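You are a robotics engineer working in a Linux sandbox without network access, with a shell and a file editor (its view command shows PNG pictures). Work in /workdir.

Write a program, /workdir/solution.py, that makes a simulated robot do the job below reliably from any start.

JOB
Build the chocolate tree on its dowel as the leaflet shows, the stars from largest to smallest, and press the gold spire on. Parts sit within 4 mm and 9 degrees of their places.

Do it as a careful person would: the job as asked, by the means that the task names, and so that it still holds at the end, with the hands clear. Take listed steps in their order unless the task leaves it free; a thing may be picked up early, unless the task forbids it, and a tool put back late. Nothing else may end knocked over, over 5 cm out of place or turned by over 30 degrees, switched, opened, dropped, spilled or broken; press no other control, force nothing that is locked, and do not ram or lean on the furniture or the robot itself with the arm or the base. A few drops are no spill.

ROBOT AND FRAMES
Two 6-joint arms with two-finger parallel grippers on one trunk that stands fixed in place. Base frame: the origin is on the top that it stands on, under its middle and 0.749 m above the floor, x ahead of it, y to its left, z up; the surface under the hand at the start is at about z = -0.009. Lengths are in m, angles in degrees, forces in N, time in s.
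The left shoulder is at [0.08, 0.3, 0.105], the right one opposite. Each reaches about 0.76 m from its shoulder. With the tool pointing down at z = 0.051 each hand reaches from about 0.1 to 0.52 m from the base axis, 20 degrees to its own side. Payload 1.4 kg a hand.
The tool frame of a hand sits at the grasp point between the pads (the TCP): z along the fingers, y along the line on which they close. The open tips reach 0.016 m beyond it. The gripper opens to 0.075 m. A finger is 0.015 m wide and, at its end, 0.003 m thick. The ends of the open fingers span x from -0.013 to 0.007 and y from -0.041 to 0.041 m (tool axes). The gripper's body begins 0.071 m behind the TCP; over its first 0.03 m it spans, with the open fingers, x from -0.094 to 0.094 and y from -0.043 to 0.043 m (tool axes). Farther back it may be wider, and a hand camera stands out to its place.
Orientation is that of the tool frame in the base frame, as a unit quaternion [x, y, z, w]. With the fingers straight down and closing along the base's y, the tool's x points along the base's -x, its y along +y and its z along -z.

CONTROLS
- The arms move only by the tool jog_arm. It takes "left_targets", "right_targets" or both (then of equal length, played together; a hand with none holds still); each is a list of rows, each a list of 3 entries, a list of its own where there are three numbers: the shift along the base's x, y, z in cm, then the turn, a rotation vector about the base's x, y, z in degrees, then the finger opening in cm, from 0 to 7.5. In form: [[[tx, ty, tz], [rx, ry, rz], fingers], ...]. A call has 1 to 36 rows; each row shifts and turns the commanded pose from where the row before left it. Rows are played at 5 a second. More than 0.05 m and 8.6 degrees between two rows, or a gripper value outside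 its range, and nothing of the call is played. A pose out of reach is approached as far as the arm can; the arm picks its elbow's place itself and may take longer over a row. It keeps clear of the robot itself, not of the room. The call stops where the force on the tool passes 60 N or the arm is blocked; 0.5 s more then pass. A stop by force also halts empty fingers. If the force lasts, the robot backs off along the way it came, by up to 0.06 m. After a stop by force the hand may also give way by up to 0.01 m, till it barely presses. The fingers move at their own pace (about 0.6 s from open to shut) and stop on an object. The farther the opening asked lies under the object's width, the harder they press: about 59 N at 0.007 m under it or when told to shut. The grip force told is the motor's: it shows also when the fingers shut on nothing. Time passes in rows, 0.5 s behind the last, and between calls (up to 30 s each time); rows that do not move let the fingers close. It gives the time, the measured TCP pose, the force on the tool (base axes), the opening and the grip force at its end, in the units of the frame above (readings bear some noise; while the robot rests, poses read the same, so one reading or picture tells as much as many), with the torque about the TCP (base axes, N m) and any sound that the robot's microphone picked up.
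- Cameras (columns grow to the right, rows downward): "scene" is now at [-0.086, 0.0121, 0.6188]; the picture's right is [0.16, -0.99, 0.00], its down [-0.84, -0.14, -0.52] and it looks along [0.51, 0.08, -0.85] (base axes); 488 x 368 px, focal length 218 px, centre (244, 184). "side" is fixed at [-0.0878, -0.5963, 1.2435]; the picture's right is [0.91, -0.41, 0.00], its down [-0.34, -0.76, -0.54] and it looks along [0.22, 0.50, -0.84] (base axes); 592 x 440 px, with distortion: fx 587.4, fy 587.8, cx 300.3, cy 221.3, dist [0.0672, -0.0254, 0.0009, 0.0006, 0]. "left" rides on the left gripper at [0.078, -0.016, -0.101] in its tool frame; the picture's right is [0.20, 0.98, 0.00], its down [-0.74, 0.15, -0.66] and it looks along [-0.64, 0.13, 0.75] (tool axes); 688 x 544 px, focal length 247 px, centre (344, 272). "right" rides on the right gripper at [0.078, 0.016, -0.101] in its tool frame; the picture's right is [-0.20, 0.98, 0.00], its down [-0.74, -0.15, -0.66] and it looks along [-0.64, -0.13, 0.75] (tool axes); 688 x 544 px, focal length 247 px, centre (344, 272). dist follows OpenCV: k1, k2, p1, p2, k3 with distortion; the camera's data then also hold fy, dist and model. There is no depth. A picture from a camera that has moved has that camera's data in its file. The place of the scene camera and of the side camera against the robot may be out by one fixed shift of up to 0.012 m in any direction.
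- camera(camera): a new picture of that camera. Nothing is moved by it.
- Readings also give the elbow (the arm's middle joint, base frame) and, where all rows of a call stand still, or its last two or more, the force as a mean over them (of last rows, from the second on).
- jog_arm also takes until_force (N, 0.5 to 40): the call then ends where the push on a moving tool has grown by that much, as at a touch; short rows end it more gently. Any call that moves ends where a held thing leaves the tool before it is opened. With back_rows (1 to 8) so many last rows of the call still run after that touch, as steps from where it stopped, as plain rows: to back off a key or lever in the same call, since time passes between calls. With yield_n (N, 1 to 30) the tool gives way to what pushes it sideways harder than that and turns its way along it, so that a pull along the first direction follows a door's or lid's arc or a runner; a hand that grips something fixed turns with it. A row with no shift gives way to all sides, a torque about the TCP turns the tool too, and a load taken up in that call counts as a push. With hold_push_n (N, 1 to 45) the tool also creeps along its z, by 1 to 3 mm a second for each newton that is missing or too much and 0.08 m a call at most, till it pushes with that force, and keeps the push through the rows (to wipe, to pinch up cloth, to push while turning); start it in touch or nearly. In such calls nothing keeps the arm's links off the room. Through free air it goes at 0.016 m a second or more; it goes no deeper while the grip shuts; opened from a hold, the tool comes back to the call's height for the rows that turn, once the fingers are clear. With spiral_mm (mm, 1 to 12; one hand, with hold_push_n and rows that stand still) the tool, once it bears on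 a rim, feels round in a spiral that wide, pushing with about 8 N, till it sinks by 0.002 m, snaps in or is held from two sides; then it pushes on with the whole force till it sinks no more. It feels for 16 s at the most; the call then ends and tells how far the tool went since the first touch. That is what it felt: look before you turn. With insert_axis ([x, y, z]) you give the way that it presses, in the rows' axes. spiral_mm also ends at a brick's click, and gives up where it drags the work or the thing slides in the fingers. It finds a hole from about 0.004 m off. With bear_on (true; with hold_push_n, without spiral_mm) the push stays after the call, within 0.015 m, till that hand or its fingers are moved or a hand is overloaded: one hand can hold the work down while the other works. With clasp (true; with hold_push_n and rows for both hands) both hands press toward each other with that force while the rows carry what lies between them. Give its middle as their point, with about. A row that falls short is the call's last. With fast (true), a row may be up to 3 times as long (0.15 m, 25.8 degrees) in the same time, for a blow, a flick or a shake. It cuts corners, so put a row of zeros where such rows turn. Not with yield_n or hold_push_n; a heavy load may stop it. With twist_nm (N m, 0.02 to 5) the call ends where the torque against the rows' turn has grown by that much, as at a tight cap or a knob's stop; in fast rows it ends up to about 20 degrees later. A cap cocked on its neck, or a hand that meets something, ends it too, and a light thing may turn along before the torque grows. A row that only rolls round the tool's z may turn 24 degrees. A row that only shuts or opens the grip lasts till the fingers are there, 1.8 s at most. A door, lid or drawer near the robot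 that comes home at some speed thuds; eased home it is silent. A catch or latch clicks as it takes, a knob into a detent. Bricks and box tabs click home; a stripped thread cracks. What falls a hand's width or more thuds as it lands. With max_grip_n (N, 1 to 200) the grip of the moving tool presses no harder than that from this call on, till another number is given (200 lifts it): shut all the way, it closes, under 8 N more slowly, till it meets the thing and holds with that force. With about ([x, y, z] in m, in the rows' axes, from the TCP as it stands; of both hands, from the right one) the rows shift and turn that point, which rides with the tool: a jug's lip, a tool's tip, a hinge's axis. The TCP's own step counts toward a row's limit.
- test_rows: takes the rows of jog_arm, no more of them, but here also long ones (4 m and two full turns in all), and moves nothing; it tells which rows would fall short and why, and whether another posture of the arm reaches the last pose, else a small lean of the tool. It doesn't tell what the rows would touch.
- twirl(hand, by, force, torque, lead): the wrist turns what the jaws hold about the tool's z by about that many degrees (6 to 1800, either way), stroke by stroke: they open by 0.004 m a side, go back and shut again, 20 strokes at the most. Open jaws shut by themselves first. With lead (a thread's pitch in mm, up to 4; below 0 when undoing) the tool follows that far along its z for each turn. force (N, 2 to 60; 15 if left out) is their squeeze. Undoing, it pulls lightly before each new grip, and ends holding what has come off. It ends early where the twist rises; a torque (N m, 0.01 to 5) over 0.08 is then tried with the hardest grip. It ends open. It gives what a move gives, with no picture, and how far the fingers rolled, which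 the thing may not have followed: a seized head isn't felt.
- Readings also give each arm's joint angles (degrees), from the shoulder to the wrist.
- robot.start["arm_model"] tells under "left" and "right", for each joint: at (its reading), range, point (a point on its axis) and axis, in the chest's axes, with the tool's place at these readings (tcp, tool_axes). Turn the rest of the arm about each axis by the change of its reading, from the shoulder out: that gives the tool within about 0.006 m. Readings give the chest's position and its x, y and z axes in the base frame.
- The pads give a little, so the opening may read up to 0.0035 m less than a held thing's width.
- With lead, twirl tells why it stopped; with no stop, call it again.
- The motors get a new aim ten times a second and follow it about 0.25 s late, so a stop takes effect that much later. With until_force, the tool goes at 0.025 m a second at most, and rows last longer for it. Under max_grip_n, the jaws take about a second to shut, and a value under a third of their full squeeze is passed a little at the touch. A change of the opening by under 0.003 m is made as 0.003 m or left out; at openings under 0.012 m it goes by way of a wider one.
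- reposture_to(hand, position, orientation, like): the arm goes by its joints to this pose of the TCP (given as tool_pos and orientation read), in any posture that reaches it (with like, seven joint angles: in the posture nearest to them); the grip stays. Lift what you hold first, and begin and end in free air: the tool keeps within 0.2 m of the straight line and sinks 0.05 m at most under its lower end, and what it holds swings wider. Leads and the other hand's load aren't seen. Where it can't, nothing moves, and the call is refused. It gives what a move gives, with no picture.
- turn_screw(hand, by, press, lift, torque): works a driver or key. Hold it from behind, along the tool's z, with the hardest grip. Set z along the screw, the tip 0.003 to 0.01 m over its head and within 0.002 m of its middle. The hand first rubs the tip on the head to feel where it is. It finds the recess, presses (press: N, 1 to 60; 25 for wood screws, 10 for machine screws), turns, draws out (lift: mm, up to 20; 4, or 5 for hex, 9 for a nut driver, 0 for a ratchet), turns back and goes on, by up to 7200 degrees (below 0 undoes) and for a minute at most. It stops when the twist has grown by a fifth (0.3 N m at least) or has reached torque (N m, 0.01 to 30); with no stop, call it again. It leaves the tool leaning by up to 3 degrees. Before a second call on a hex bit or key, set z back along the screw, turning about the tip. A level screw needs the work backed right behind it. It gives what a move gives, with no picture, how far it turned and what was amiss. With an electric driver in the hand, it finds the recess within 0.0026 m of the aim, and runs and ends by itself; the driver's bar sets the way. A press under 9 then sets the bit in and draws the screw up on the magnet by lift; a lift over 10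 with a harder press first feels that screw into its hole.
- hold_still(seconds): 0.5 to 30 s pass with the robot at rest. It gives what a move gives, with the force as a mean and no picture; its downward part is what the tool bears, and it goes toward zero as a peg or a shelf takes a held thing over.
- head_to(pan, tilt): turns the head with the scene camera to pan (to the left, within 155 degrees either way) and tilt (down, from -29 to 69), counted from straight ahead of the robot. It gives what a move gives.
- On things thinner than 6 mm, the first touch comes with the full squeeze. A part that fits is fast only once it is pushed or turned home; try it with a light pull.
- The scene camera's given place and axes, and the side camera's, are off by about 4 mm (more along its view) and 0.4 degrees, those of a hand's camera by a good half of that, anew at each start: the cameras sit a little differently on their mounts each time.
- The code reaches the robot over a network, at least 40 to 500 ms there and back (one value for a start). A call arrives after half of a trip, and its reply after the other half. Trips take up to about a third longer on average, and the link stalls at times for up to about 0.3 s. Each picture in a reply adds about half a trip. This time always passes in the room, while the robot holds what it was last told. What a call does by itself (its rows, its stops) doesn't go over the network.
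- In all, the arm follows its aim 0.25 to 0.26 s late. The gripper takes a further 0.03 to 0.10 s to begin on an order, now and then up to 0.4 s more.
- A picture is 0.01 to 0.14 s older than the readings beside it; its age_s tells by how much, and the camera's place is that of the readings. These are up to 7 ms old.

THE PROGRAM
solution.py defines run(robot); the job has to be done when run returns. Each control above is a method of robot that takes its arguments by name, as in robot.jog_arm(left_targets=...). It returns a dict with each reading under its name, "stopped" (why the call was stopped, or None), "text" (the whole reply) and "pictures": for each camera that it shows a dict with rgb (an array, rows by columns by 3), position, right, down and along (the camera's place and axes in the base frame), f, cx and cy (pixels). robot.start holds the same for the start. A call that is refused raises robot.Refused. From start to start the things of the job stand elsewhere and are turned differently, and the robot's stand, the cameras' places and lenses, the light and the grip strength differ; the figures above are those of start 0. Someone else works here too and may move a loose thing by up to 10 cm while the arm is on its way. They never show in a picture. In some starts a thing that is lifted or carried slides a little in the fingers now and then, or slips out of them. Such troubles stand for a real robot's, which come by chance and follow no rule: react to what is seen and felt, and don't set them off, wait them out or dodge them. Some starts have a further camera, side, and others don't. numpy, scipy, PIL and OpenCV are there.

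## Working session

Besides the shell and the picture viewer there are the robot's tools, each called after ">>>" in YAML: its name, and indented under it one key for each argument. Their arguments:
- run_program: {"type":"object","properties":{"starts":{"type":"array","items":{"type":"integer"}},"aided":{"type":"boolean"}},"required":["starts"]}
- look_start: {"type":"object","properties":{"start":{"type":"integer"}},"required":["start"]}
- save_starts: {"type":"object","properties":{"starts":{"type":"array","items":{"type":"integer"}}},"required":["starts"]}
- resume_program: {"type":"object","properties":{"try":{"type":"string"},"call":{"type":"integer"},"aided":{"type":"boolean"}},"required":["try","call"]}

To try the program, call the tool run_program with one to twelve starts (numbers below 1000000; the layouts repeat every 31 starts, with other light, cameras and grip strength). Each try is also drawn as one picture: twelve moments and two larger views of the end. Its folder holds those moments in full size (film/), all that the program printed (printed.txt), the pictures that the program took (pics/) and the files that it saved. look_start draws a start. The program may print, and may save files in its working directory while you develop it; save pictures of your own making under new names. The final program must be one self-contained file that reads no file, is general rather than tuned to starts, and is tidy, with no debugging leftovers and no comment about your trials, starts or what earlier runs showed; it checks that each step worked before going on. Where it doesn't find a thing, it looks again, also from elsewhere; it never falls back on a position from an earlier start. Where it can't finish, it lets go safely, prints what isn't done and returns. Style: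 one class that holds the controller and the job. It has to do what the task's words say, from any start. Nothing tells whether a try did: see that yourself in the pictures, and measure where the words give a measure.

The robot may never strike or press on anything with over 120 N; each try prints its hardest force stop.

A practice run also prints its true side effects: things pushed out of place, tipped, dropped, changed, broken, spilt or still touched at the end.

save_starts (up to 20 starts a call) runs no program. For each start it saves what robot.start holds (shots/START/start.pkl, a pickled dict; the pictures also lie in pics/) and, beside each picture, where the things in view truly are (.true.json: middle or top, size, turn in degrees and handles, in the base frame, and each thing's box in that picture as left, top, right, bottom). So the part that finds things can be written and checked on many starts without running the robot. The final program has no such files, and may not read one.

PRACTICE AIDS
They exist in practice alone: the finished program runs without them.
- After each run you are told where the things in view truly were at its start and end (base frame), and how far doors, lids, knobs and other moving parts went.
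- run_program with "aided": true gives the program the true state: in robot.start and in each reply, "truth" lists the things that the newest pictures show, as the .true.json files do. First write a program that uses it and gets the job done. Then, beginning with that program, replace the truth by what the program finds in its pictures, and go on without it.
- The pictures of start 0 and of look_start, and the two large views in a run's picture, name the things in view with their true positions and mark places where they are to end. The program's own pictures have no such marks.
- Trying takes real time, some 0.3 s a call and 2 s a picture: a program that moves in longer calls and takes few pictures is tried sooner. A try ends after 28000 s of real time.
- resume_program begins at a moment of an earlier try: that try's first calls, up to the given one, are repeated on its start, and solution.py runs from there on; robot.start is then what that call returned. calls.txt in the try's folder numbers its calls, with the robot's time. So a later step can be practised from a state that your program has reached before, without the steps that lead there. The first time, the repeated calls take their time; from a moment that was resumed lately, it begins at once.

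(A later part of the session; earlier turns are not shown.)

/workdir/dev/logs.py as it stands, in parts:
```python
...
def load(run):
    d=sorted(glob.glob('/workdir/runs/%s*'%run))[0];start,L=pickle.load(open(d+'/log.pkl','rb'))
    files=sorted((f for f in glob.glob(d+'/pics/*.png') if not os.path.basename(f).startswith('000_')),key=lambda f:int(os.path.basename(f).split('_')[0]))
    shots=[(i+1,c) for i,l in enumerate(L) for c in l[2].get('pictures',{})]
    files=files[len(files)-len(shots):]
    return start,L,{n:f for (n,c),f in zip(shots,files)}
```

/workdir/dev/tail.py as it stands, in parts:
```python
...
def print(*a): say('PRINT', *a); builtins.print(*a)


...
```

>>> run_program:
  starts: [19,27,28,29,30,32,33,34,35,36,37,39]
  aided: true

```text
start 19: the program ran to its end; ended at 1123 s after 885 calls; force stops 0; side effects: none; picture: runs/032_start19/film.png
truly, at the start (base frame, m): marble tree foot middle [0.368, -0.041, 0.103], turned -96.0 degrees; chocolate trunk middle [0.29, 0.157, 0.013], turned 138.0 degrees; chocolate star middle [0.487, -0.3, 0.006], turned 138.0 degrees; white chocolate ring middle [0.509, 0.042, 0.007], turned -80.0 degrees; chocolate star middle [0.257, 0.373, 0.006], turned -58.0 degrees; white chocolate ring middle [0.2, -0.158, 0.007], turned 13.0 degrees; chocolate star middle [0.467, 0.383, 0.006], turned -81.0 degrees; white chocolate ring middle [0.293, -0.433, 0.007], turned -151.0 degrees; chocolate star middle [0.498, -0.126, 0.006], turned -100.0 degrees; white chocolate ring middle [0.2, -0.098, 0.007], turned 157.0 degrees; chocolate star middle [0.195, 0.173, 0.006], turned -25.0 degrees; white chocolate ring middle [0.461, 0.215, 0.007], turned 76.0 degrees; chocolate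 star middle [0.286, -0.346, 0.006], turned -55.0 degrees; gold spire middle [0.244, 0.017, 0.013], turned -28.0 degrees; chocolate tree leaflet middle [0.682, 0.185, 0.132], turned -99.0 degrees
truly, at the end (base frame, m): marble tree foot middle [0.369, -0.04, 0.103], turned -96.0 degrees; chocolate trunk middle [0.369, -0.04, 0.037], turned 148.0 degrees; chocolate star middle [0.369, -0.04, 0.056], turned -169.0 degrees; white chocolate ring middle [0.369, -0.04, 0.069], turned -102.0 degrees; chocolate star middle [0.368, -0.04, 0.082], turned -80.0 degrees; white chocolate ring middle [0.369, -0.04, 0.121], turned 38.0 degrees; chocolate star middle [0.368, -0.04, 0.108], turned -111.0 degrees; white chocolate ring middle [0.369, -0.041, 0.173], turned -65.0 degrees; chocolate star middle [0.369, -0.039, 0.134], turned -80.0 degrees; white chocolate ring middle [0.368, -0.04, 0.095], turned 177.0 degrees; chocolate star middle [0.368, -0.04, 0.16], turned -50.0 degrees; white chocolate ring middle [0.368, -0.039, 0.147], turned 26.0 degrees; chocolate star middle [0.369, -0.04, 0.186], turned -19.0 degrees; gold spire middle [0.369, -0.04, 0.226], turned -139.0 degrees
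stack 13 snapped True calls 885 pics 178 clock 1123.3 cpu 59

start 27: the program ran to its end; ended at 1170 s after 776 calls; force stops 0; side effects: none; picture: runs/032_start27/film.png
truly, at the start (base frame, m): marble tree foot middle [0.292, -0.026, 0.101], turned 78.0 degrees; chocolate trunk middle [0.457, -0.065, 0.011], turned 27.0 degrees; chocolate star middle [0.559, -0.273, 0.004], turned -85.0 degrees; white chocolate ring middle [0.251, 0.169, 0.005], turned -16.0 degrees; chocolate star middle [0.393, 0.171, 0.004], turned -88.0 degrees; white chocolate ring middle [0.182, 0.129, 0.005], turned -177.0 degrees; chocolate star middle [0.243, 0.313, 0.004], turned 148.0 degrees; white chocolate ring middle [0.351, -0.449, 0.005], turned 73.0 degrees; chocolate star middle [0.318, -0.19, 0.004], turned -113.0 degrees; white chocolate ring middle [0.338, -0.299, 0.005], turned 149.0 degrees; chocolate star middle [0.463, 0.361, 0.004], turned 85.0 degrees; white chocolate ring middle [0.502, 0.23, 0.005], turned 164.0 degrees; chocolate star middle [0.125, -0.179, 0.004], turned -128.0 degrees; gold spire middle [0.447, -0.146, 0.012], turned 28.0 degrees; chocolate tree leaflet middle [0.646, 0.182, 0.131], turned -94.0 degrees
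truly, at the end (base frame, m): marble tree foot middle [0.292, -0.026, 0.101], turned 78.0 degrees; chocolate trunk middle [0.291, -0.026, 0.035], turned 42.0 degrees; chocolate star middle [0.291, -0.026, 0.054], turned -41.0 degrees; white chocolate ring middle [0.291, -0.026, 0.093], turned -26.0 degrees; chocolate star middle [0.291, -0.026, 0.08], turned -131.0 degrees; white chocolate ring middle [0.292, -0.027, 0.067], turned 158.0 degrees; chocolate star middle [0.291, -0.027, 0.106], turned 19.0 degrees; white chocolate ring middle [0.291, -0.027, 0.171], turned 168.0 degrees; chocolate star middle [0.291, -0.026, 0.132], turned -130.0 degrees; white chocolate ring middle [0.291, -0.026, 0.119], turned -161.0 degrees; chocolate star middle [0.291, -0.026, 0.158], turned 20.0 degrees; white chocolate ring middle [0.291, -0.026, 0.145], turned 99.0 degrees; chocolate star middle [0.291, -0.026, 0.184], turned -70.0 degrees; gold spire middle [0.292, -0.026, 0.225], turned 131.0 degrees
stack 13 snapped True calls 776 pics 160 clock 1169.6 cpu 56

start 28: the program ran to its end; ended at 1243 s after 848 calls; force stops 0; side effects: none; picture: runs/032_start28/film.png
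truly, at the start (base frame, m): marble tree foot middle [0.286, 0.342, 0.094], turned -6.0 degrees; chocolate trunk middle [0.166, 0.195, 0.003], turned -58.0 degrees; chocolate star middle [0.241, -0.225, -0.004], turned 141.0 degrees; white chocolate ring middle [0.532, 0.401, -0.003], turned -48.0 degrees; chocolate star middle [0.65, 0.386, -0.004], turned -128.0 degrees; white chocolate ring middle [0.426, 0.226, -0.003], turned -5.0 degrees; chocolate star middle [0.45, 0.563, -0.004], turned 16.0 degrees; white chocolate ring middle [0.372, 0.184, -0.003], turned -5.0 degrees; chocolate star middle [0.31, 0.03, -0.004], turned -175.0 degrees; white chocolate ring middle [0.208, -0.008, -0.003], turned 121.0 degrees; chocolate star middle [0.451, 0.069, -0.004], turned -74.0 degrees; white chocolate ring middle [0.501, -0.021, -0.003], turned -94.0 degrees; chocolate star middle [0.046, -0.124, -0.004], turned 31.0 degrees; gold spire middle [0.436, -0.052, 0.004], turned 84.0 degrees; chocolate tree leaflet middle [0.768, 0.177, 0.123], turned -131.0 degrees
truly, at the end (base frame, m): marble tree foot middle [0.293, 0.349, 0.094], turned -5.0 degrees; chocolate trunk middle [0.292, 0.349, 0.027], turned -41.0 degrees; chocolate star middle [0.293, 0.348, 0.046], turned -178.0 degrees; chocolate star middle [0.293, 0.348, 0.072], turned -88.0 degrees; white chocolate ring middle [0.293, 0.348, 0.085], turned -16.0 degrees; chocolate star middle [0.292, 0.349, 0.098], turned 62.0 degrees; white chocolate ring middle [0.293, 0.348, 0.059], turned 56.0 degrees; chocolate star middle [0.293, 0.348, 0.124], turned -148.0 degrees; white chocolate ring middle [0.293, 0.348, 0.137], turned -162.0 degrees; chocolate star middle [0.293, 0.348, 0.15], turned 2.0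 degrees; white chocolate ring middle [0.293, 0.349, 0.163], turned -69.0 degrees; chocolate star middle [0.293, 0.349, 0.176], turned -148.0 degrees; gold spire middle [0.293, 0.349, 0.217], turned -100.0 degrees
Trouble: the left arm was stopped: a pose was out of reach.
Trouble: the left arm was stopped: a pose was out of reach.
Trouble: the star 3 slipped out of the fingers.
Trouble: the star 3 slipped out of the fingers.
stack 13 snapped True calls 848 pics 172 clock 1242.9 cpu 65

start 29: the program ran to its end; ended at 2176 s after 1281 calls; force stops 0; side effects: none; picture: runs/032_start29/film.png
truly, at the start (base frame, m): marble tree foot middle [0.377, 0.009, 0.097], turned -104.0 degrees; chocolate trunk middle [0.23, 0.122, 0.007], turned 108.0 degrees; chocolate star middle [0.36, -0.426, 0.0], turned -45.0 degrees; white chocolate ring middle [0.477, 0.305, 0.001], turned 61.0 degrees; chocolate star middle [0.402, 0.204, 0.0], turned -82.0 degrees; white chocolate ring middle [0.201, -0.09, 0.001], turned -68.0 degrees; chocolate star middle [0.272, 0.429, 0.0], turned -64.0 degrees; white chocolate ring middle [0.38, -0.299, 0.001], turned 28.0 degrees; chocolate star middle [0.379, -0.169, 0.0], turned 67.0 degrees; white chocolate ring middle [0.092, -0.18, 0.001], turned 61.0 degrees; chocolate star middle [0.211, 0.275, 0.0], turned 3.0 degrees; white chocolate ring middle [0.501, 0.221, 0.001], turned 62.0 degrees; chocolate star middle [0.276, -0.234, 0.0], turned -98.0 degrees; gold spire middle [0.532, -0.114, 0.008], turned -45.0 degrees; chocolate tree leaflet middle [0.635, 0.326, 0.127], turned -91.0 degrees
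truly, at the end (base frame, m): marble tree foot middle [0.375, 0.008, 0.097], turned -104.0 degrees; chocolate trunk middle [0.376, 0.008, 0.031], turned 76.0 degrees; chocolate star middle [0.375, 0.008, 0.05], turned 10.0 degrees; white chocolate ring middle [0.375, 0.008, 0.141], turned 5.0 degrees; chocolate star middle [0.375, 0.008, 0.076], turned -140.0 degrees; white chocolate ring middle [0.375, 0.008, 0.063], turned -42.0 degrees; chocolate star middle [0.375, 0.008, 0.102], turned -170.0 degrees; white chocolate ring middle [0.375, 0.008, 0.115], turned 67.0 degrees; chocolate star middle [0.375, 0.008, 0.128], turned 40.0 degrees; white chocolate ring middle [0.092, -0.18, 0.001], turned 61.0 degrees; chocolate star middle [0.375, 0.008, 0.154], turned -49.0 degrees; white chocolate ring middle [0.375, 0.008, 0.089], turned 11.0 degrees; chocolate star middle [0.276, -0.234, 0.0], turned -98.0 degrees; gold spire middle [0.532, -0.114, 0.008], turned -45.0 degrees; chocolate tree leaflet middle [0.635, 0.326, 0.127], turned -91.0 degrees
Trouble: the ring isn't where it was.
Trouble: the ring can't be found.
Trouble: the ring can't be found.
Trouble: the ring can't be found.
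Trouble: the ring can't be found.
Trouble: the ring can't be found.
Trouble: the ring can't be found.
Trouble: the ring can't be found.
Trouble: the ring can't be found.
Trouble: the ring can't be found.
Trouble: the ring can't be found.
Trouble: the ring can't be found.
Trouble: the ring can't be found.
Not done: these parts aren't on the tree: ring, star 6, spire
stack 10 snapped False calls 1281 pics 301 clock 2175.7 cpu 274

start 30: the program ran to its end; ended at 1406 s after 856 calls; force stops 0; side effects: none; picture: runs/032_start30/film.png
truly, at the start (base frame, m): marble tree foot middle [0.369, -0.043, 0.095], turned -86.0 degrees; chocolate trunk middle [0.138, -0.124, 0.005], turned 170.0 degrees; chocolate star middle [0.412, -0.315, -0.002], turned -93.0 degrees; white chocolate ring middle [0.394, 0.372, -0.001], turned -53.0 degrees; chocolate star middle [0.412, 0.147, -0.002], turned -61.0 degrees; white chocolate ring middle [0.466, -0.169, -0.001], turned -85.0 degrees; chocolate star middle [0.215, 0.295, -0.002], turned 162.0 degrees; white chocolate ring middle [0.522, -0.245, -0.001], turned -115.0 degrees; chocolate star middle [0.607, -0.156, -0.002], turned 178.0 degrees; white chocolate ring middle [0.584, -0.273, -0.001], turned -133.0 degrees; chocolate star middle [0.471, 0.328, -0.002], turned -170.0 degrees; white chocolate ring middle [0.525, -0.033, -0.001], turned 56.0 degrees; chocolate star middle [0.351, -0.459, -0.002], turned -1.0 degrees; gold spire middle [0.504, -0.104, 0.006], turned 158.0 degrees; chocolate tree leaflet middle [0.658, 0.197, 0.125], turned -90.0 degrees
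truly, at the end (base frame, m): marble tree foot middle [0.37, -0.041, 0.095], turned -86.0 degrees; chocolate trunk middle [0.371, -0.041, 0.029], turned -151.0 degrees; chocolate star middle [0.37, -0.041, 0.048], turned -51.0 degrees; white chocolate ring middle [0.37, -0.041, 0.164], turned -118.0 degrees; chocolate star middle [0.37, -0.041, 0.074], turned -81.0 degrees; white chocolate ring middle [0.371, -0.041, 0.087], turned -61.0 degrees; chocolate star middle [0.37, -0.041, 0.1], turned 129.0 degrees; white chocolate ring middle [0.371, -0.041, 0.113], turned -77.0 degrees; chocolate star middle [0.37, -0.04, 0.126], turned -141.0 degrees; white chocolate ring middle [0.37, -0.041, 0.139], turned -74.0 degrees; chocolate star middle [0.37, -0.041, 0.151], turned -172.0 degrees; white chocolate ring middle [0.37, -0.041, 0.061], turned 34.0 degrees; chocolate star middle [0.37, -0.041, 0.177], turned 99.0 degrees; gold spire middle [0.37, -0.041, 0.219], turned -170.0 degrees
Trouble: the spire slipped out of the fingers.
stack 13 snapped True calls 856 pics 170 clock 1405.8 cpu 64

start 32: the program ran to its end; ended at 1203 s after 808 calls; force stops 0; side effects: none; picture: runs/032_start32/film.png
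truly, at the start (base frame, m): marble tree foot middle [0.288, -0.028, 0.095], turned 142.0 degrees; chocolate trunk middle [0.342, 0.177, 0.005], turned 67.0 degrees; chocolate star middle [0.184, -0.213, -0.002], turned -170.0 degrees; white chocolate ring middle [0.357, 0.417, -0.001], turned -143.0 degrees; chocolate star middle [0.445, 0.235, -0.002], turned -143.0 degrees; white chocolate ring middle [0.469, 0.002, -0.001], turned 42.0 degrees; chocolate star middle [0.548, 0.442, -0.002], turned -107.0 degrees; white chocolate ring middle [0.417, 0.064, -0.001], turned -44.0 degrees; chocolate star middle [0.235, 0.227, -0.002], turned -160.0 degrees; white chocolate ring middle [0.477, -0.174, -0.001], turned -168.0 degrees; chocolate star middle [0.661, 0.231, -0.002], turned 167.0 degrees; white chocolate ring middle [0.612, 0.138, -0.001], turned 148.0 degrees; chocolate star middle [0.038, 0.102, -0.002], turned -180.0 degrees; gold spire middle [0.09, -0.055, 0.006], turned 70.0 degrees; chocolate tree leaflet middle [0.76, 0.088, 0.125], turned -134.0 degrees
truly, at the end (base frame, m): marble tree foot middle [0.288, -0.029, 0.095], turned 142.0 degrees; chocolate trunk middle [0.288, -0.03, 0.029], turned 83.0 degrees; chocolate star middle [0.288, -0.03, 0.048], turned -148.0 degrees; white chocolate ring middle [0.288, -0.029, 0.165], turned 127.0 degrees; chocolate star middle [0.288, -0.03, 0.074], turned -178.0 degrees; white chocolate ring middle [0.288, -0.029, 0.087], turned 28.0 degrees; chocolate star middle [0.288, -0.03, 0.1], turned 151.0 degrees; white chocolate ring middle [0.288, -0.029, 0.061], turned -72.0 degrees; chocolate star middle [0.288, -0.03, 0.126], turned -178.0 degrees; white chocolate ring middle [0.287, -0.03,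 0.113], turned -134.0 degrees; chocolate star middle [0.288, -0.03, 0.152], turned 92.0 degrees; white chocolate ring middle [0.288, -0.03, 0.139], turned 147.0 degrees; chocolate star middle [0.288, -0.029, 0.178], turned -58.0 degrees; gold spire middle [0.288, -0.029, 0.219], turned 111.0 degrees
Trouble: the right arm was stopped: a pose was out of reach.
Trouble: the spire slipped out of the fingers.
stack 13 snapped True calls 808 pics 164 clock 1202.9 cpu 62

start 33: the program ran to its end; ended at 1212 s after 819 calls; force stops 0; side effects: none; picture: runs/032_start33/film.png
truly, at the start (base frame, m): marble tree foot middle [0.343, 0.17, 0.098], turned -82.0 degrees; chocolate trunk middle [0.532, 0.109, 0.008], turned 160.0 degrees; chocolate star middle [0.553, -0.166, 0.001], turned 32.0 degrees; white chocolate ring middle [0.166, 0.076, 0.002], turned -118.0 degrees; chocolate star middle [0.395, 0.363, 0.001], turned 116.0 degrees; white chocolate ring middle [0.615, 0.032, 0.002], turned -136.0 degrees; chocolate star middle [0.181, 0.477, 0.001], turned 144.0 degrees; white chocolate ring middle [0.378, -0.114, 0.002], turned 166.0 degrees; chocolate star middle [0.386, -0.001, 0.001], turned -86.0 degrees; white chocolate ring middle [0.28, 0.034, 0.002], turned -115.0 degrees; chocolate star middle [0.445, 0.539, 0.001], turned -170.0 degrees; white chocolate ring middle [0.202, 0.197, 0.002], turned -179.0 degrees; chocolate star middle [0.284, -0.276, 0.001], turned 164.0 degrees; gold spire middle [0.468, 0.103, 0.008], turned -83.0 degrees; chocolate tree leaflet middle [0.626, 0.412, 0.127], turned -88.0 degrees
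truly, at the end (base frame, m): marble tree foot middle [0.378, 0.22, 0.098], turned -83.0 degrees; chocolate trunk middle [0.378, 0.22, 0.032], turned 127.0 degrees; chocolate star middle [0.378, 0.22, 0.051], turned 91.0 degrees; white chocolate ring middle [0.377, 0.219, 0.115], turned -24.0 degrees; chocolate star middle [0.377, 0.219, 0.077], turned 120.0 degrees; white chocolate ring middle [0.378, 0.22, 0.141], turned -100.0 degrees; chocolate star middle [0.377, 0.22, 0.102], turned 30.0 degrees; white chocolate ring middle [0.377, 0.22, 0.167], turned -128.0 degrees; chocolate star middle [0.378, 0.219, 0.128], turned -58.0 degrees; white chocolate ring middle [0.378, 0.22, 0.089], turned -65.0 degrees; chocolate star middle [0.377, 0.219, 0.154], turned 148.0 degrees; white chocolate ring middle [0.378, 0.22, 0.064], turned -99.0 degrees; chocolate star middle [0.378, 0.22, 0.18], turned -179.0 degrees; gold spire middle [0.378, 0.22, 0.221], turned -129.0 degrees
Trouble: the trunk slipped out of the fingers.
Trouble: the left arm was stopped: a pose was out of reach.
stack 13 snapped True calls 819 pics 165 clock 1211.7 cpu 61

start 34: the program ran to its end; ended at 1420 s after 853 calls; force stops 0; side effects: none; picture: runs/032_start34/film.png
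truly, at the start (base frame, m): marble tree foot middle [0.339, -0.125, 0.095], turned -92.0 degrees; chocolate trunk middle [0.121, -0.177, 0.004], turned 58.0 degrees; chocolate star middle [0.473, -0.478, -0.003], turned -101.0 degrees; white chocolate ring middle [0.218, 0.24, -0.002], turned 20.0 degrees; chocolate star middle [0.254, 0.077, -0.003], turned 91.0 degrees; white chocolate ring middle [0.488, -0.138, -0.002], turned 82.0 degrees; chocolate star middle [0.378, 0.094, -0.003], turned 2.0 degrees; white chocolate ring middle [0.351, -0.335, -0.002], turned 93.0 degrees; chocolate star middle [0.231, -0.388, -0.003], turned -122.0 degrees; white chocolate ring middle [0.239, -0.239, -0.002], turned -73.0 degrees; chocolate star middle [0.405, 0.284, -0.003], turned 92.0 degrees; white chocolate ring middle [0.591, -0.202, -0.002], turned 39.0 degrees; chocolate star middle [0.447, -0.293, -0.003], turned -63.0 degrees; gold spire middle [0.233, -0.087, 0.005], turned -127.0 degrees; chocolate tree leaflet middle [0.664, 0.119, 0.124], turned -92.0 degrees
truly, at the end (base frame, m): marble tree foot middle [0.34, -0.129, 0.095], turned -92.0 degrees; chocolate trunk middle [0.34, -0.129, 0.028], turned 103.0 degrees; chocolate star middle [0.34, -0.128, 0.047], turned -59.0 degrees; white chocolate ring middle [0.34, -0.128, 0.164], turned -25.0 degrees; chocolate star middle [0.34, -0.128, 0.073], turned 31.0 degrees; white chocolate ring middle [0.34, -0.129, 0.06], turned 100.0 degrees; chocolate star middle [0.34, -0.129, 0.099], turned 1.0 degrees; white chocolate ring middle [0.34, -0.13, 0.112], turned 138.0 degrees; chocolate star middle [0.34, -0.129, 0.125], turned -150.0 degrees; white chocolate ring middle [0.34, -0.129, 0.086], turned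 -115.0 degrees; chocolate star middle [0.34, -0.129, 0.151], turned 60.0 degrees; white chocolate ring middle [0.341, -0.129, 0.138], turned 70.0 degrees; chocolate star middle [0.34, -0.129, 0.177], turned -90.0 degrees; gold spire middle [0.34, -0.129, 0.218], turned 179.0 degrees
stack 13 snapped True calls 853 pics 166 clock 1419.5 cpu 56

start 35: the program ran to its end; ended at 1065 s after 850 calls; force stops 0; side effects: none; picture: runs/032_start35/film.png
truly, at the start (base frame, m): marble tree foot middle [0.315, -0.068, 0.099], turned 97.0 degrees; chocolate trunk middle [0.459, -0.16, 0.009], turned 59.0 degrees; chocolate star middle [0.271, -0.459, 0.002], turned 85.0 degrees; white chocolate ring middle [0.255, -0.195, 0.003], turned -89.0 degrees; chocolate star middle [0.216, 0.125, 0.002], turned -11.0 degrees; white chocolate ring middle [0.19, 0.007, 0.003], turned -112.0 degrees; chocolate star middle [0.296, 0.314, 0.002], turned 85.0 degrees; white chocolate ring middle [0.126, -0.423, 0.003], turned -148.0 degrees; chocolate star middle [0.437, -0.26, 0.002], turned -32.0 degrees; white chocolate ring middle [0.313, -0.341, 0.003], turned 72.0 degrees; chocolate star middle [0.403, 0.201, 0.002], turned -50.0 degrees; white chocolate ring middle [0.394, 0.113, 0.003], turned 24.0 degrees; chocolate star middle [0.051, -0.162, 0.002], turned 38.0 degrees; gold spire middle [0.159, -0.144, 0.01], turned -177.0 degrees; chocolate tree leaflet middle [0.597, 0.132, 0.129], turned -96.0 degrees
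truly, at the end (base frame, m): marble tree foot middle [0.316, -0.067, 0.099], turned 97.0 degrees; chocolate trunk middle [0.315, -0.068, 0.033], turned 84.0 degrees; chocolate star middle [0.316, -0.068, 0.052], turned -171.0 degrees; chocolate star middle [0.315, -0.067, 0.078], turned -20.0 degrees; white chocolate ring middle [0.315, -0.067, 0.091], turned -112.0 degrees; chocolate star middle [0.316, -0.068, 0.104], turned 69.0 degrees; white chocolate ring middle [0.316, -0.067, 0.169], turned 28.0 degrees; chocolate star middle [0.315, -0.068, 0.13], turned 39.0 degrees; white chocolate ring middle [0.316, -0.067, 0.143], turned 127.0 degrees; chocolate star middle [0.316, -0.068, 0.156], turned -114.0 degrees; white chocolate ring middle [0.315, -0.067, 0.117], turned 33.0 degrees; chocolate star middle [0.315, -0.068, 0.182], turned 97.0 degrees; gold spire middle [0.316, -0.067, 0.223], turned -142.0 degrees; chocolate tree leaflet middle [0.597, 0.132, 0.129], turned -96.0 degrees
Trouble: the star 1 isn't where it was.
Trouble: the right arm was stopped: a pose was out of reach.
Trouble: the left arm was stopped: a pose was out of reach.
stack 13 snapped True calls 850 pics 173 clock 1065.1 cpu 56

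start 36: the program ran to its end; ended at 1055 s after 798 calls; force stops 0; side effects: none; picture: runs/032_start36/film.png
truly, at the start (base frame, m): marble tree foot middle [0.289, -0.058, 0.095], turned -90.0 degrees; chocolate trunk middle [0.184, 0.175, 0.005], turned 6.0 degrees; chocolate star middle [0.393, -0.367, -0.002], turned 27.0 degrees; white chocolate ring middle [0.341, 0.182, -0.001], turned -24.0 degrees; chocolate star middle [0.382, 0.087, -0.002], turned -4.0 degrees; white chocolate ring middle [0.434, -0.056, -0.001], turned -169.0 degrees; chocolate star middle [0.247, 0.318, -0.002], turned -166.0 degrees; white chocolate ring middle [0.41, -0.13, -0.001], turned 31.0 degrees; chocolate star middle [0.302, -0.214, -0.002], turned -96.0 degrees; white chocolate ring middle [0.487, -0.152, -0.001], turned -73.0 degrees; chocolate star middle [0.374, 0.268, -0.002], turned -172.0 degrees; white chocolate ring middle [0.264, 0.194, -0.001], turned 145.0 degrees; chocolate star middle [0.376, -0.531, -0.002], turned -17.0 degrees; gold spire middle [0.154, -0.227, 0.006], turned 40.0 degrees; chocolate tree leaflet middle [0.611, 0.209, 0.125], turned -92.0 degrees
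truly, at the end (base frame, m): marble tree foot middle [0.288, -0.045, 0.095], turned -90.0 degrees; chocolate trunk middle [0.287, -0.045, 0.029], turned -35.0 degrees; chocolate star middle [0.287, -0.045, 0.048], turned 79.0 degrees; white chocolate ring middle [0.287, -0.044, 0.139], turned -27.0 degrees; chocolate star middle [0.288, -0.045, 0.074], turned 49.0 degrees; chocolate star middle [0.287, -0.044, 0.1], turned 138.0 degrees; white chocolate ring middle [0.287, -0.044, 0.061], turned 35.0 degrees; chocolate star middle [0.288, -0.044, 0.126], turned -70.0 degrees; white chocolate ring middle [0.288, -0.044, 0.113], turned -37.0 degrees; chocolate star middle [0.287, -0.044, 0.152], turned 140.0 degrees; white chocolate ring middle [0.287, -0.044, 0.165], turned 120.0 degrees; chocolate star middle [0.287, -0.045, 0.178], turned 110.0 degrees; gold spire middle [0.288, -0.045, 0.219], turned 128.0 degrees; chocolate tree leaflet middle [0.611, 0.209, 0.125], turned -92.0 degrees
Trouble: the trunk slipped out of the fingers.
Trouble: the spire slipped out of the fingers.
stack 13 snapped True calls 798 pics 164 clock 1055.3 cpu 66

start 37: the program ran to its end; ended at 1150 s after 931 calls; force stops 0; side effects: none; picture: runs/032_start37/film.png
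truly, at the start (base frame, m): marble tree foot middle [0.363, -0.026, 0.103], turned -80.0 degrees; chocolate trunk middle [0.211, 0.078, 0.013], turned -56.0 degrees; chocolate star middle [0.574, -0.191, 0.006], turned -9.0 degrees; white chocolate ring middle [0.134, -0.041, 0.007], turned -7.0 degrees; chocolate star middle [0.307, 0.197, 0.006], turned -90.0 degrees; white chocolate ring middle [0.184, 0.166, 0.007], turned 103.0 degrees; chocolate star middle [0.289, 0.357, 0.006], turned 39.0 degrees; white chocolate ring middle [0.239, -0.241, 0.007], turned 33.0 degrees; chocolate star middle [0.397, -0.178, 0.006], turned -157.0 degrees; white chocolate ring middle [0.472, -0.33, 0.007], turned -97.0 degrees; chocolate star middle [0.413, 0.3, 0.006], turned -82.0 degrees; white chocolate ring middle [0.568, 0.023, 0.007], turned -143.0 degrees; chocolate star middle [0.279, -0.432, 0.006], turned 162.0 degrees; gold spire middle [0.478, 0.026, 0.013], turned -72.0 degrees; chocolate tree leaflet middle [0.563, 0.322, 0.132], turned -85.0 degrees
truly, at the end (base frame, m): marble tree foot middle [0.363, -0.026, 0.103], turned -80.0 degrees; chocolate trunk middle [0.364, -0.026, 0.037], turned -106.0 degrees; chocolate star middle [0.363, -0.027, 0.056], turned 12.0 degrees; white chocolate ring middle [0.363, -0.027, 0.095], turned 32.0 degrees; chocolate star middle [0.363, -0.027, 0.082], turned -73.0 degrees; white chocolate ring middle [0.364, -0.027, 0.146], turned 68.0 degrees; chocolate star middle [0.363, -0.027, 0.108], turned -104.0 degrees; white chocolate ring middle [0.363, -0.027, 0.12], turned 57.0 degrees; chocolate star middle [0.363, -0.026, 0.133], turned -133.0 degrees; white chocolate ring middle [0.364, -0.026, 0.172], turned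 -28.0 degrees; chocolate star middle [0.363, -0.026, 0.159], turned -164.0 degrees; white chocolate ring middle [0.364, -0.026, 0.069], turned -159.0 degrees; chocolate star middle [0.364, -0.027, 0.185], turned 165.0 degrees; gold spire middle [0.363, -0.026, 0.226], turned -127.0 degrees; chocolate tree leaflet middle [0.563, 0.322, 0.132], turned -85.0 degrees
Trouble: the star 4 slipped out of the fingers.
stack 13 snapped True calls 931 pics 170 clock 1149.9 cpu 64

start 39: the program ran to its end; ended at 867 s after 578 calls; force stops 0; side effects: tr star0 broken; picture: runs/032_start39/film.png
truly, at the start (base frame, m): marble tree foot middle [0.493, -0.149, 0.102], turned -22.0 degrees; chocolate trunk middle [0.212, 0.097, 0.012], turned -54.0 degrees; chocolate star middle [0.399, -0.431, 0.005], turned -133.0 degrees; white chocolate ring middle [0.259, 0.174, 0.006], turned 57.0 degrees; chocolate star middle [0.373, 0.047, 0.005], turned -101.0 degrees; white chocolate ring middle [0.374, 0.197, 0.006], turned 178.0 degrees; chocolate star middle [0.252, 0.392, 0.005], turned 38.0 degrees; white chocolate ring middle [0.248, -0.436, 0.006], turned 70.0 degrees; chocolate star middle [0.184, -0.084, 0.005], turned 85.0 degrees; white chocolate ring middle [0.29, -0.081, 0.006], turned -101.0 degrees; chocolate star middle [0.454, 0.277, 0.005], turned 65.0 degrees; white chocolate ring middle [0.483, 0.366, 0.006], turned 83.0 degrees; chocolate star middle [0.078, -0.129, 0.005], turned 34.0 degrees; gold spire middle [0.274, -0.295, 0.012], turned 178.0 degrees; chocolate tree leaflet middle [0.645, 0.195, 0.132], turned -93.0 degrees
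truly, at the end (base frame, m): marble tree foot middle [0.495, -0.148, 0.102], turned -22.0 degrees; chocolate trunk middle [0.496, -0.148, 0.036], turned -157.0 degrees; chocolate star middle [0.496, -0.148, 0.055], turned -69.0 degrees; white chocolate ring middle [0.259, 0.174, 0.006], turned 57.0 degrees; chocolate star middle [0.373, 0.047, 0.005], turned -101.0 degrees; white chocolate ring middle [0.374, 0.197, 0.006], turned 178.0 degrees; chocolate star middle [0.252, 0.392, 0.005], turned 38.0 degrees; white chocolate ring middle [0.248, -0.436, 0.006], turned 70.0 degrees; chocolate star middle [0.184, -0.084, 0.005], turned 85.0 degrees; white chocolate ring middle [0.29, -0.081, 0.006], turned -101.0 degrees; chocolate star middle [0.454, 0.277, 0.005], turned 65.0 degrees; white chocolate ring middle [0.483, 0.366, 0.006], turned 83.0 degrees; chocolate star middle [0.078, -0.129, 0.005], turned 34.0 degrees; gold spire middle [0.274, -0.295, 0.012], turned 178.0 degrees
Trouble: the star 1 slipped out of the fingers.
Trouble: the star 1 is seen neither on the tree nor on the table.
Trouble: the star 1 is seen neither on the tree nor on the table.
Trouble: the star 1 is seen neither on the tree nor on the table.
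Trouble: the star 1 is seen neither on the tree nor on the table.
Trouble: the star 1 is seen neither on the tree nor on the table.
Trouble: the star 1 is seen neither on the tree nor on the table.
Trouble: the star 1 is seen neither on the tree nor on the table.
Trouble: the star 1 is seen neither on the tree nor on the table.
Trouble: the star 1 is seen neither on the tree nor on the table.
Trouble: the star 1 is seen neither on the tree nor on the table.
Trouble: the star 1 is seen neither on the tree nor on the table.
Not done: these parts aren't on the tree: star 1, ring, star 2, ring, star 3, ring, star 4, ring, star 5, ring, star 6, spire
stack 1 snapped False calls 578 pics 155 clock 867.2 cpu 99
```

```bash
cd /workdir; grep -n "PLAN" runs/032_start39/dev.txt | head; awk '/PLAN.*star 1/{f=1} f' runs/032_start39/dev.txt | head -50 | cut -c1-220
```

```text
21:PLAN 52 t88 trunk right h120 a50 cost 2.7  [20.8 10.9]
32:PLAN 101 t150 star 1 right h318 a35 cost 0.1  [ 40.8 -41.7]
PLAN 101 t150 star 1 right h318 a35 cost 0.1  [ 40.8 -41.7]
  look 104 r confirm fits 2 known 15 | star 1 q0.84 n349 [ 8.6 13.9  1.9] tilt0 yaw1
  look 106 r confirm fits 2 known 15 | star 1 q0.87 n279 [ 8.6 13.9  2. ] tilt0 yaw1
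  grasp 111 True 68.3 9.1
  tight 117 63.7 25.0 5
  look 119 r pick fits 2 known 15 | star 1 q0.77 n198 [ 7.9 11.8  1.8] tilt0 yaw0 | foot MISS [ 2.8 17.1  2.3] tilt0
  look 122 r thread fits 4 known 15 | star 1 q0.81 n197 [ 7.5 17.4  1.4] tilt1 yaw1 | foot q0.90 n252 [ 2.7 17.2  2.3] tilt0 | off [ 2.8 -0.9 25.1] true [-2. -1. 26.]
  look 131 l thread fits 2 known 15 | star 1 q0.57 n223 [ 3.3 16.4  2.7] tilt1 yaw1 | foot q1.00 n118 [ 2.8 17.3  2.4] tilt0 | off [-4.7 -0.9  5.4] true [-5.  0.  5.]
  look 132 r thread fits 5 known 15 | star 1 q0.79 n197 [ 7.1 17.7  2. ] tilt1 yaw1 | foot q0.91 n255 [ 2.8 17.3  2.4] tilt0 | off [-0.7  0.3  4.7] true [-5.  0.  5.]
  FORGET 138 star 1
PRINT Trouble: the star 1 slipped out of the fingers.
   ! 139 None ['heard: thud']
  look 144 r inspect fits 3 known 15
  look 147 r inspect fits 1 known 15
  look 150 r inspect fits 6 known 15
  FORGET 150 star 1
  look 155 l inspect fits 3 known 15
  look 158 l inspect fits 1 known 15
  look 161 l inspect fits 3 known 15
  FORGET 161 star 1
  look 166 r survey fits 3 known 14
  look 169 r survey fits 7 known 14
  look 172 r survey fits 3 known 14
  look 175 r survey fits 6 known 14
  look 178 r survey fits 8 known 14
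PRINT Trouble: the star 1 is seen neither on the tree nor on the table.
  look 181 r inspect fits 2 known 15
  look 184 r inspect fits 3 known 15
  look 187 r inspect fits 1 known 15
  FORGET 187 star 1
  look 192 l inspect fits 1 known 15
  look 195 l inspect fits 1 known 15
  look 198 l inspect fits 1 known 15
  FORGET 198 star 1
  look 203 r survey fits 7 known 14
  look 206 r survey fits 3 known 14
  look 211 l survey fits 7 known 14
  look 216 r survey fits 7 known 14
  look 219 r survey fits 9 known 14
PRINT Trouble: the star 1 is seen neither on the tree nor on the table.
  look 222 r inspect fits 1 known 15
  look 225 r inspect fits 5 known 15
  look 228 r inspect fits 9 known 15
  FORGET 228 star 1
  look 233 l inspect fits 1 known 15
  look 236 l inspect fits 1 known 15
  look 239 l inspect fits 1 known 15
  FORGET 239 star 1
  look 244 r survey fits 4 known 14
  look 247 r survey fits 3 known 14
```

View /workdir/runs/032_start39/film.png

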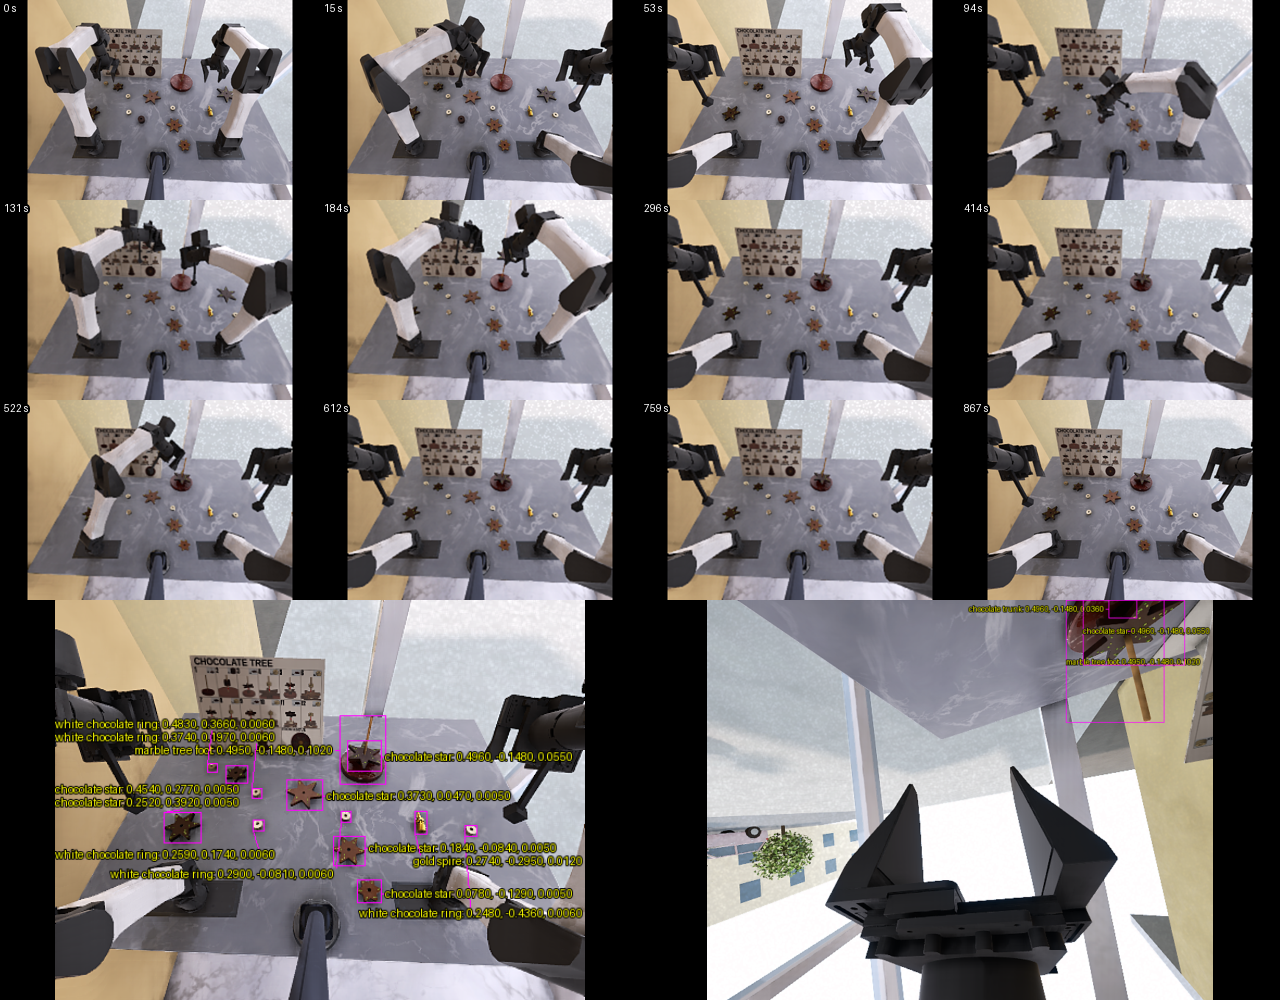

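```bash
cd /workdir/dev; cat logs.py; cat > tg.py <<'E'
import sys;from logs import load
import glob,os
for d in sorted(glob.glob('/workdir/runs/03[012]_*')):
    run=os.path.basename(d)
    try: st,L,F=load(run)
    except Exception as e: continue
    print('==',run)
    line=None;k=0
    for i,(n,a,r) in enumerate(L):
        if n!='jog_arm' or 'refused' in r: continue
        h='left' if 'left_targets' in a else 'right'
        g=a.get('max_grip_n')
        if g==10:
            p=L[i-1][2];line='%d  %.1f@%.1f'%(i+1,p[h+'_finger_gap']*1e3,p[h+'_gripper_force'])
        if line is not None:
            if g and g>8: line+=' | %d: %.1f@%.1f'%(g,r[h+'_finger_gap']*1e3,r[h+'_gripper_force'])
            else:
                k+=1
                if k<=2: print(line,' -> %.1f'%(r[h+'_finger_gap']*1e3))
                line=None
E
python tg.py
```

```text
import glob,pickle,cv2,os
def load(run):
    d=sorted(glob.glob('/workdir/runs/%s*'%run))[0];start,L=pickle.load(open(d+'/log.pkl','rb'))
    files=sorted((f for f in glob.glob(d+'/pics/*.png') if not os.path.basename(f).startswith('000_')),key=lambda f:int(os.path.basename(f).split('_')[0]))
    shots=[(i+1,c) for i,l in enumerate(L) for c in l[2].get('pictures',{})]
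    files=files[len(files)-len(shots):]
    return start,L,{n:f for (n,c),f in zip(shots,files)}
== 031_start10
119  69.2@10.8 | 10: 69.2@10.9 | 12: 69.2@10.5 | 14: 69.2@11.0 | 17: 69.0@14.4 | 21: 68.6@19.5 | 26: 68.6@24.8  -> 68.6
265  61.4@7.0 | 10: 61.4@7.1 | 12: 61.0@12.9 | 14: 61.0@13.0 | 17: 61.0@14.7 | 21: 60.7@19.3 | 26: 60.6@24.4  -> 60.6
== 031_start16
123  68.8@12.2 | 10: 68.8@12.1 | 12: 68.8@11.7 | 14: 68.8@11.8 | 17: 68.8@11.9 | 21: 68.5@17.3 | 26: 68.2@21.6  -> 68.3
160  68.8@12.0 | 10: 68.8@11.8 | 12: 68.8@12.0 | 14: 68.8@12.1 | 17: 68.8@11.9 | 21: 68.5@16.8 | 26: 68.2@22.1 | 32: 67.0@27.2  -> 67.0
== 031_start18
128  68.6@11.3 | 10: 68.6@10.8 | 12: 68.6@11.3 | 14: 68.6@11.7 | 17: 68.6@11.3 | 21: 68.3@17.1 | 26: 68.0@22.9  -> 68.0
250  61.0@6.1 | 10: 61.0@6.0 | 12: 60.8@10.0 | 14: 60.8@9.7 | 17: 60.2@15.7 | 21: 60.2@23.3 | 26: 60.2@23.0  -> 60.2
== 031_start19
== 031_start20
116  69.3@8.1 | 10: 69.3@7.8 | 12: 69.3@7.6 | 14: 69.3@9.6 | 17: 68.9@15.2 | 21: 68.6@21.5 | 26: 68.2@26.9  -> 68.2
242  61.6@5.3 | 10: 61.2@10.9 | 12: 61.2@10.5 | 14: 61.2@10.2 | 17: 60.9@15.0 | 21: 60.5@21.0 | 26: 60.5@27.3  -> 60.5
== 031_start21
116  68.6@10.8 | 10: 68.6@10.2 | 12: 68.6@10.4 | 14: 68.6@10.4 | 17: 68.6@9.8 | 21: 68.0@17.2 | 26: 67.8@21.2  -> 67.8
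240  61.0@5.5 | 10: 60.5@10.3 | 12: 60.5@10.3 | 14: 60.5@10.5 | 17: 60.2@15.9 | 21: 59.9@22.6 | 26: 59.9@21.6  -> 59.9
== 031_start22
142  68.5@10.1 | 10: 68.5@10.1 | 12: 68.5@10.3 | 14: 68.5@10.5 | 17: 68.5@10.2 | 21: 68.0@17.2 | 26: 67.9@22.7  -> 67.9
269  60.8@5.6 | 10: 60.5@9.2 | 12: 60.5@9.5 | 14: 60.3@10.6 | 17: 60.1@16.0 | 21: 60.1@22.6 | 26: 60.1@22.6  -> 60.1
== 031_start23
158  69.4@8.3 | 10: 69.4@7.6 | 12: 69.4@7.8 | 14: 69.1@14.3 | 17: 69.1@14.2 | 21: 68.8@19.6 | 26: 68.5@25.1  -> 68.5
284  61.3@8.3 | 10: 61.3@8.2 | 12: 61.3@9.1 | 14: 61.3@8.5 | 17: 61.1@14.0 | 21: 60.7@19.8 | 26: 60.6@25.5  -> 60.6
== 031_start24
126  69.4@8.0 | 10: 69.4@8.0 | 12: 69.4@8.2 | 14: 69.1@10.8 | 17: 68.9@15.5 | 21: 68.6@22.4 | 26: 68.6@22.5  -> 68.6
237  61.0@11.9 | 10: 61.0@12.9 | 12: 61.0@12.6 | 14: 61.0@12.4 | 17: 61.0@11.9 | 21: 60.7@17.3 | 26: 60.7@23.0  -> 60.7
== 031_start25
111  68.8@11.6 | 10: 68.8@11.9 | 12: 68.8@11.2 | 14: 68.8@11.3 | 17: 68.8@14.5 | 21: 68.5@20.7 | 26: 68.2@26.9  -> 68.2
224  61.4@7.2 | 10: 61.4@7.2 | 12: 61.1@10.2 | 14: 61.1@10.5 | 17: 60.8@14.8 | 21: 60.5@20.7 | 26: 60.2@25.8  -> 60.2
== 031_start26
114  69.3@7.6 | 10: 69.3@8.4 | 12: 69.3@7.7 | 14: 68.9@10.3 | 17: 68.9@16.2 | 21: 68.6@23.0 | 26: 68.6@22.6  -> 68.6
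216  60.9@10.3 | 10: 60.9@10.2 | 12: 60.9@10.6 | 14: 60.9@10.5 | 17: 60.9@10.3 | 21: 60.5@17.5 | 26: 60.5@22.7  -> 60.5
== 031_start9
112  68.5@8.0 | 10: 68.5@8.4 | 12: 68.5@8.0 | 14: 66.9@9.2  -> 66.9
209  60.3@9.7 | 10: 60.3@9.0 | 12: 60.3@8.8  -> 60.3
== 032_start19
132  69.4@7.8 | 10: 69.4@7.3 | 12: 69.4@7.7 | 14: 68.9@14.0 | 17: 68.9@13.6 | 21: 68.5@20.3 | 26: 68.3@26.1  -> 68.3
257  61.2@10.6 | 10: 61.2@10.6 | 12: 61.2@10.2 | 14: 61.2@10.6 | 17: 61.0@15.6 | 21: 60.8@16.4 | 26: 60.2@26.8  -> 60.2
== 032_start27
106  69.4@7.5 | 10: 69.4@7.6 | 12: 69.4@7.8 | 14: 68.7@14.5 | 17: 68.7@14.2 | 21: 68.3@19.8 | 26: 68.3@26.9  -> 68.3
213  60.9@12.3 | 10: 60.9@12.5 | 12: 60.9@12.2 | 14: 60.9@12.2 | 17: 60.5@16.3 | 21: 60.5@17.7 | 26: 60.5@27.0  -> 60.5
== 032_start28
157  68.5@10.3 | 10: 68.5@10.4 | 12: 68.5@10.0 | 14: 68.5@9.8 | 17: 68.3@14.6 | 21: 68.0@20.6 | 26: 67.8@26.6  -> 67.8
265  60.5@9.1 | 10: 60.5@9.0 | 12: 60.5@9.0 | 14: 60.5@9.0 | 17: 60.2@14.6 | 21: 60.0@20.4 | 26: 59.7@25.6  -> 59.7
== 032_start29
145  69.1@8.1 | 10: 69.1@7.7 | 12: 69.1@8.1 | 14: 68.9@11.1 | 17: 68.6@16.1 | 21: 68.4@22.9 | 26: 68.4@22.3  -> 68.4
267  61.0@8.2 | 10: 61.0@7.6 | 12: 61.0@7.9 | 14: 60.8@10.9 | 17: 60.5@17.0 | 21: 60.5@16.1 | 26: 60.2@22.1  -> 60.2
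== 032_start30
157  68.5@9.2 | 10: 68.5@9.9 | 12: 68.5@9.6 | 14: 68.5@9.7 | 17: 68.2@15.0 | 21: 68.0@20.3 | 26: 67.3@23.6  -> 67.3
267  60.6@9.2 | 10: 60.6@9.2 | 12: 60.6@9.1 | 14: 60.6@9.2 | 17: 60.3@14.1 | 21: 60.1@20.7 | 26: 59.4@23.1  -> 59.4
== 032_start32
111  69.1@6.6 | 10: 69.1@6.7 | 12: 68.6@12.6 | 14: 68.6@12.4 | 17: 68.6@14.8 | 21: 68.3@19.3 | 26: 68.2@24.4  -> 68.2
222  61.0@8.2 | 10: 61.0@8.2 | 12: 61.0@7.9 | 14: 60.6@13.3 | 17: 60.6@15.1 | 21: 60.5@19.8 | 26: 60.2@24.9  -> 60.2
== 032_start33
136  69.2@10.9 | 10: 69.2@10.9 | 12: 69.2@11.3 | 14: 69.2@10.8 | 17: 68.9@14.2 | 21: 68.7@19.4 | 26: 68.5@24.9  -> 68.5
261  60.9@11.6 | 10: 60.9@11.6 | 12: 60.9@11.8 | 14: 60.9@11.3 | 17: 60.9@15.0 | 21: 60.7@20.3 | 26: 60.5@25.3  -> 60.5
== 032_start34
122  69.1@7.1 | 10: 69.1@6.6 | 12: 68.6@12.8 | 14: 68.6@12.9 | 17: 68.6@15.7 | 21: 68.3@20.8 | 26: 68.0@26.6  -> 68.0
241  61.3@6.4 | 10: 61.0@8.9 | 12: 61.0@8.9 | 14: 60.5@14.3 | 17: 60.5@14.8 | 21: 60.2@20.3 | 26: 60.2@27.4  -> 60.2
== 032_start35
132  69.3@7.2 | 10: 69.3@7.5 | 12: 69.3@7.6 | 14: 69.3@10.6 | 17: 68.9@15.4 | 21: 68.6@21.2 | 26: 68.6@21.4  -> 68.6
251  61.2@7.1 | 10: 61.2@7.2 | 12: 61.2@7.3 | 14: 60.9@14.1 | 17: 60.9@14.9 | 21: 60.5@17.3 | 26: 60.5@21.9  -> 60.5
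== 032_start36
114  69.7@7.2 | 10: 69.7@7.5 | 12: 69.7@7.8 | 14: 69.5@11.0 | 17: 69.2@16.5 | 21: 69.0@22.3 | 26: 69.0@21.1  -> 69.0
217  61.5@7.8 | 10: 61.5@7.7 | 12: 61.5@7.6 | 14: 61.4@15.5 | 17: 61.4@15.5 | 21: 61.2@17.2 | 26: 61.0@22.4  -> 61.0
== 032_start37
128  68.5@10.3 | 10: 68.5@10.3 | 12: 68.5@10.1 | 14: 68.5@10.1 | 17: 68.2@14.0 | 21: 67.8@20.5 | 26: 67.2@22.6  -> 67.0
262  60.6@8.6 | 10: 60.6@8.5 | 12: 60.6@8.4 | 14: 60.6@8.3 | 17: 60.2@13.8 | 21: 60.0@20.6 | 26: 59.4@23.3  -> 59.4
== 032_start39
112  68.3@9.1 | 10: 68.3@10.2 | 12: 68.3@9.6 | 14: 68.3@9.4 | 17: 67.7@14.6 | 21: 67.3@15.9 | 26: 63.7@25.0  -> 60.4
```

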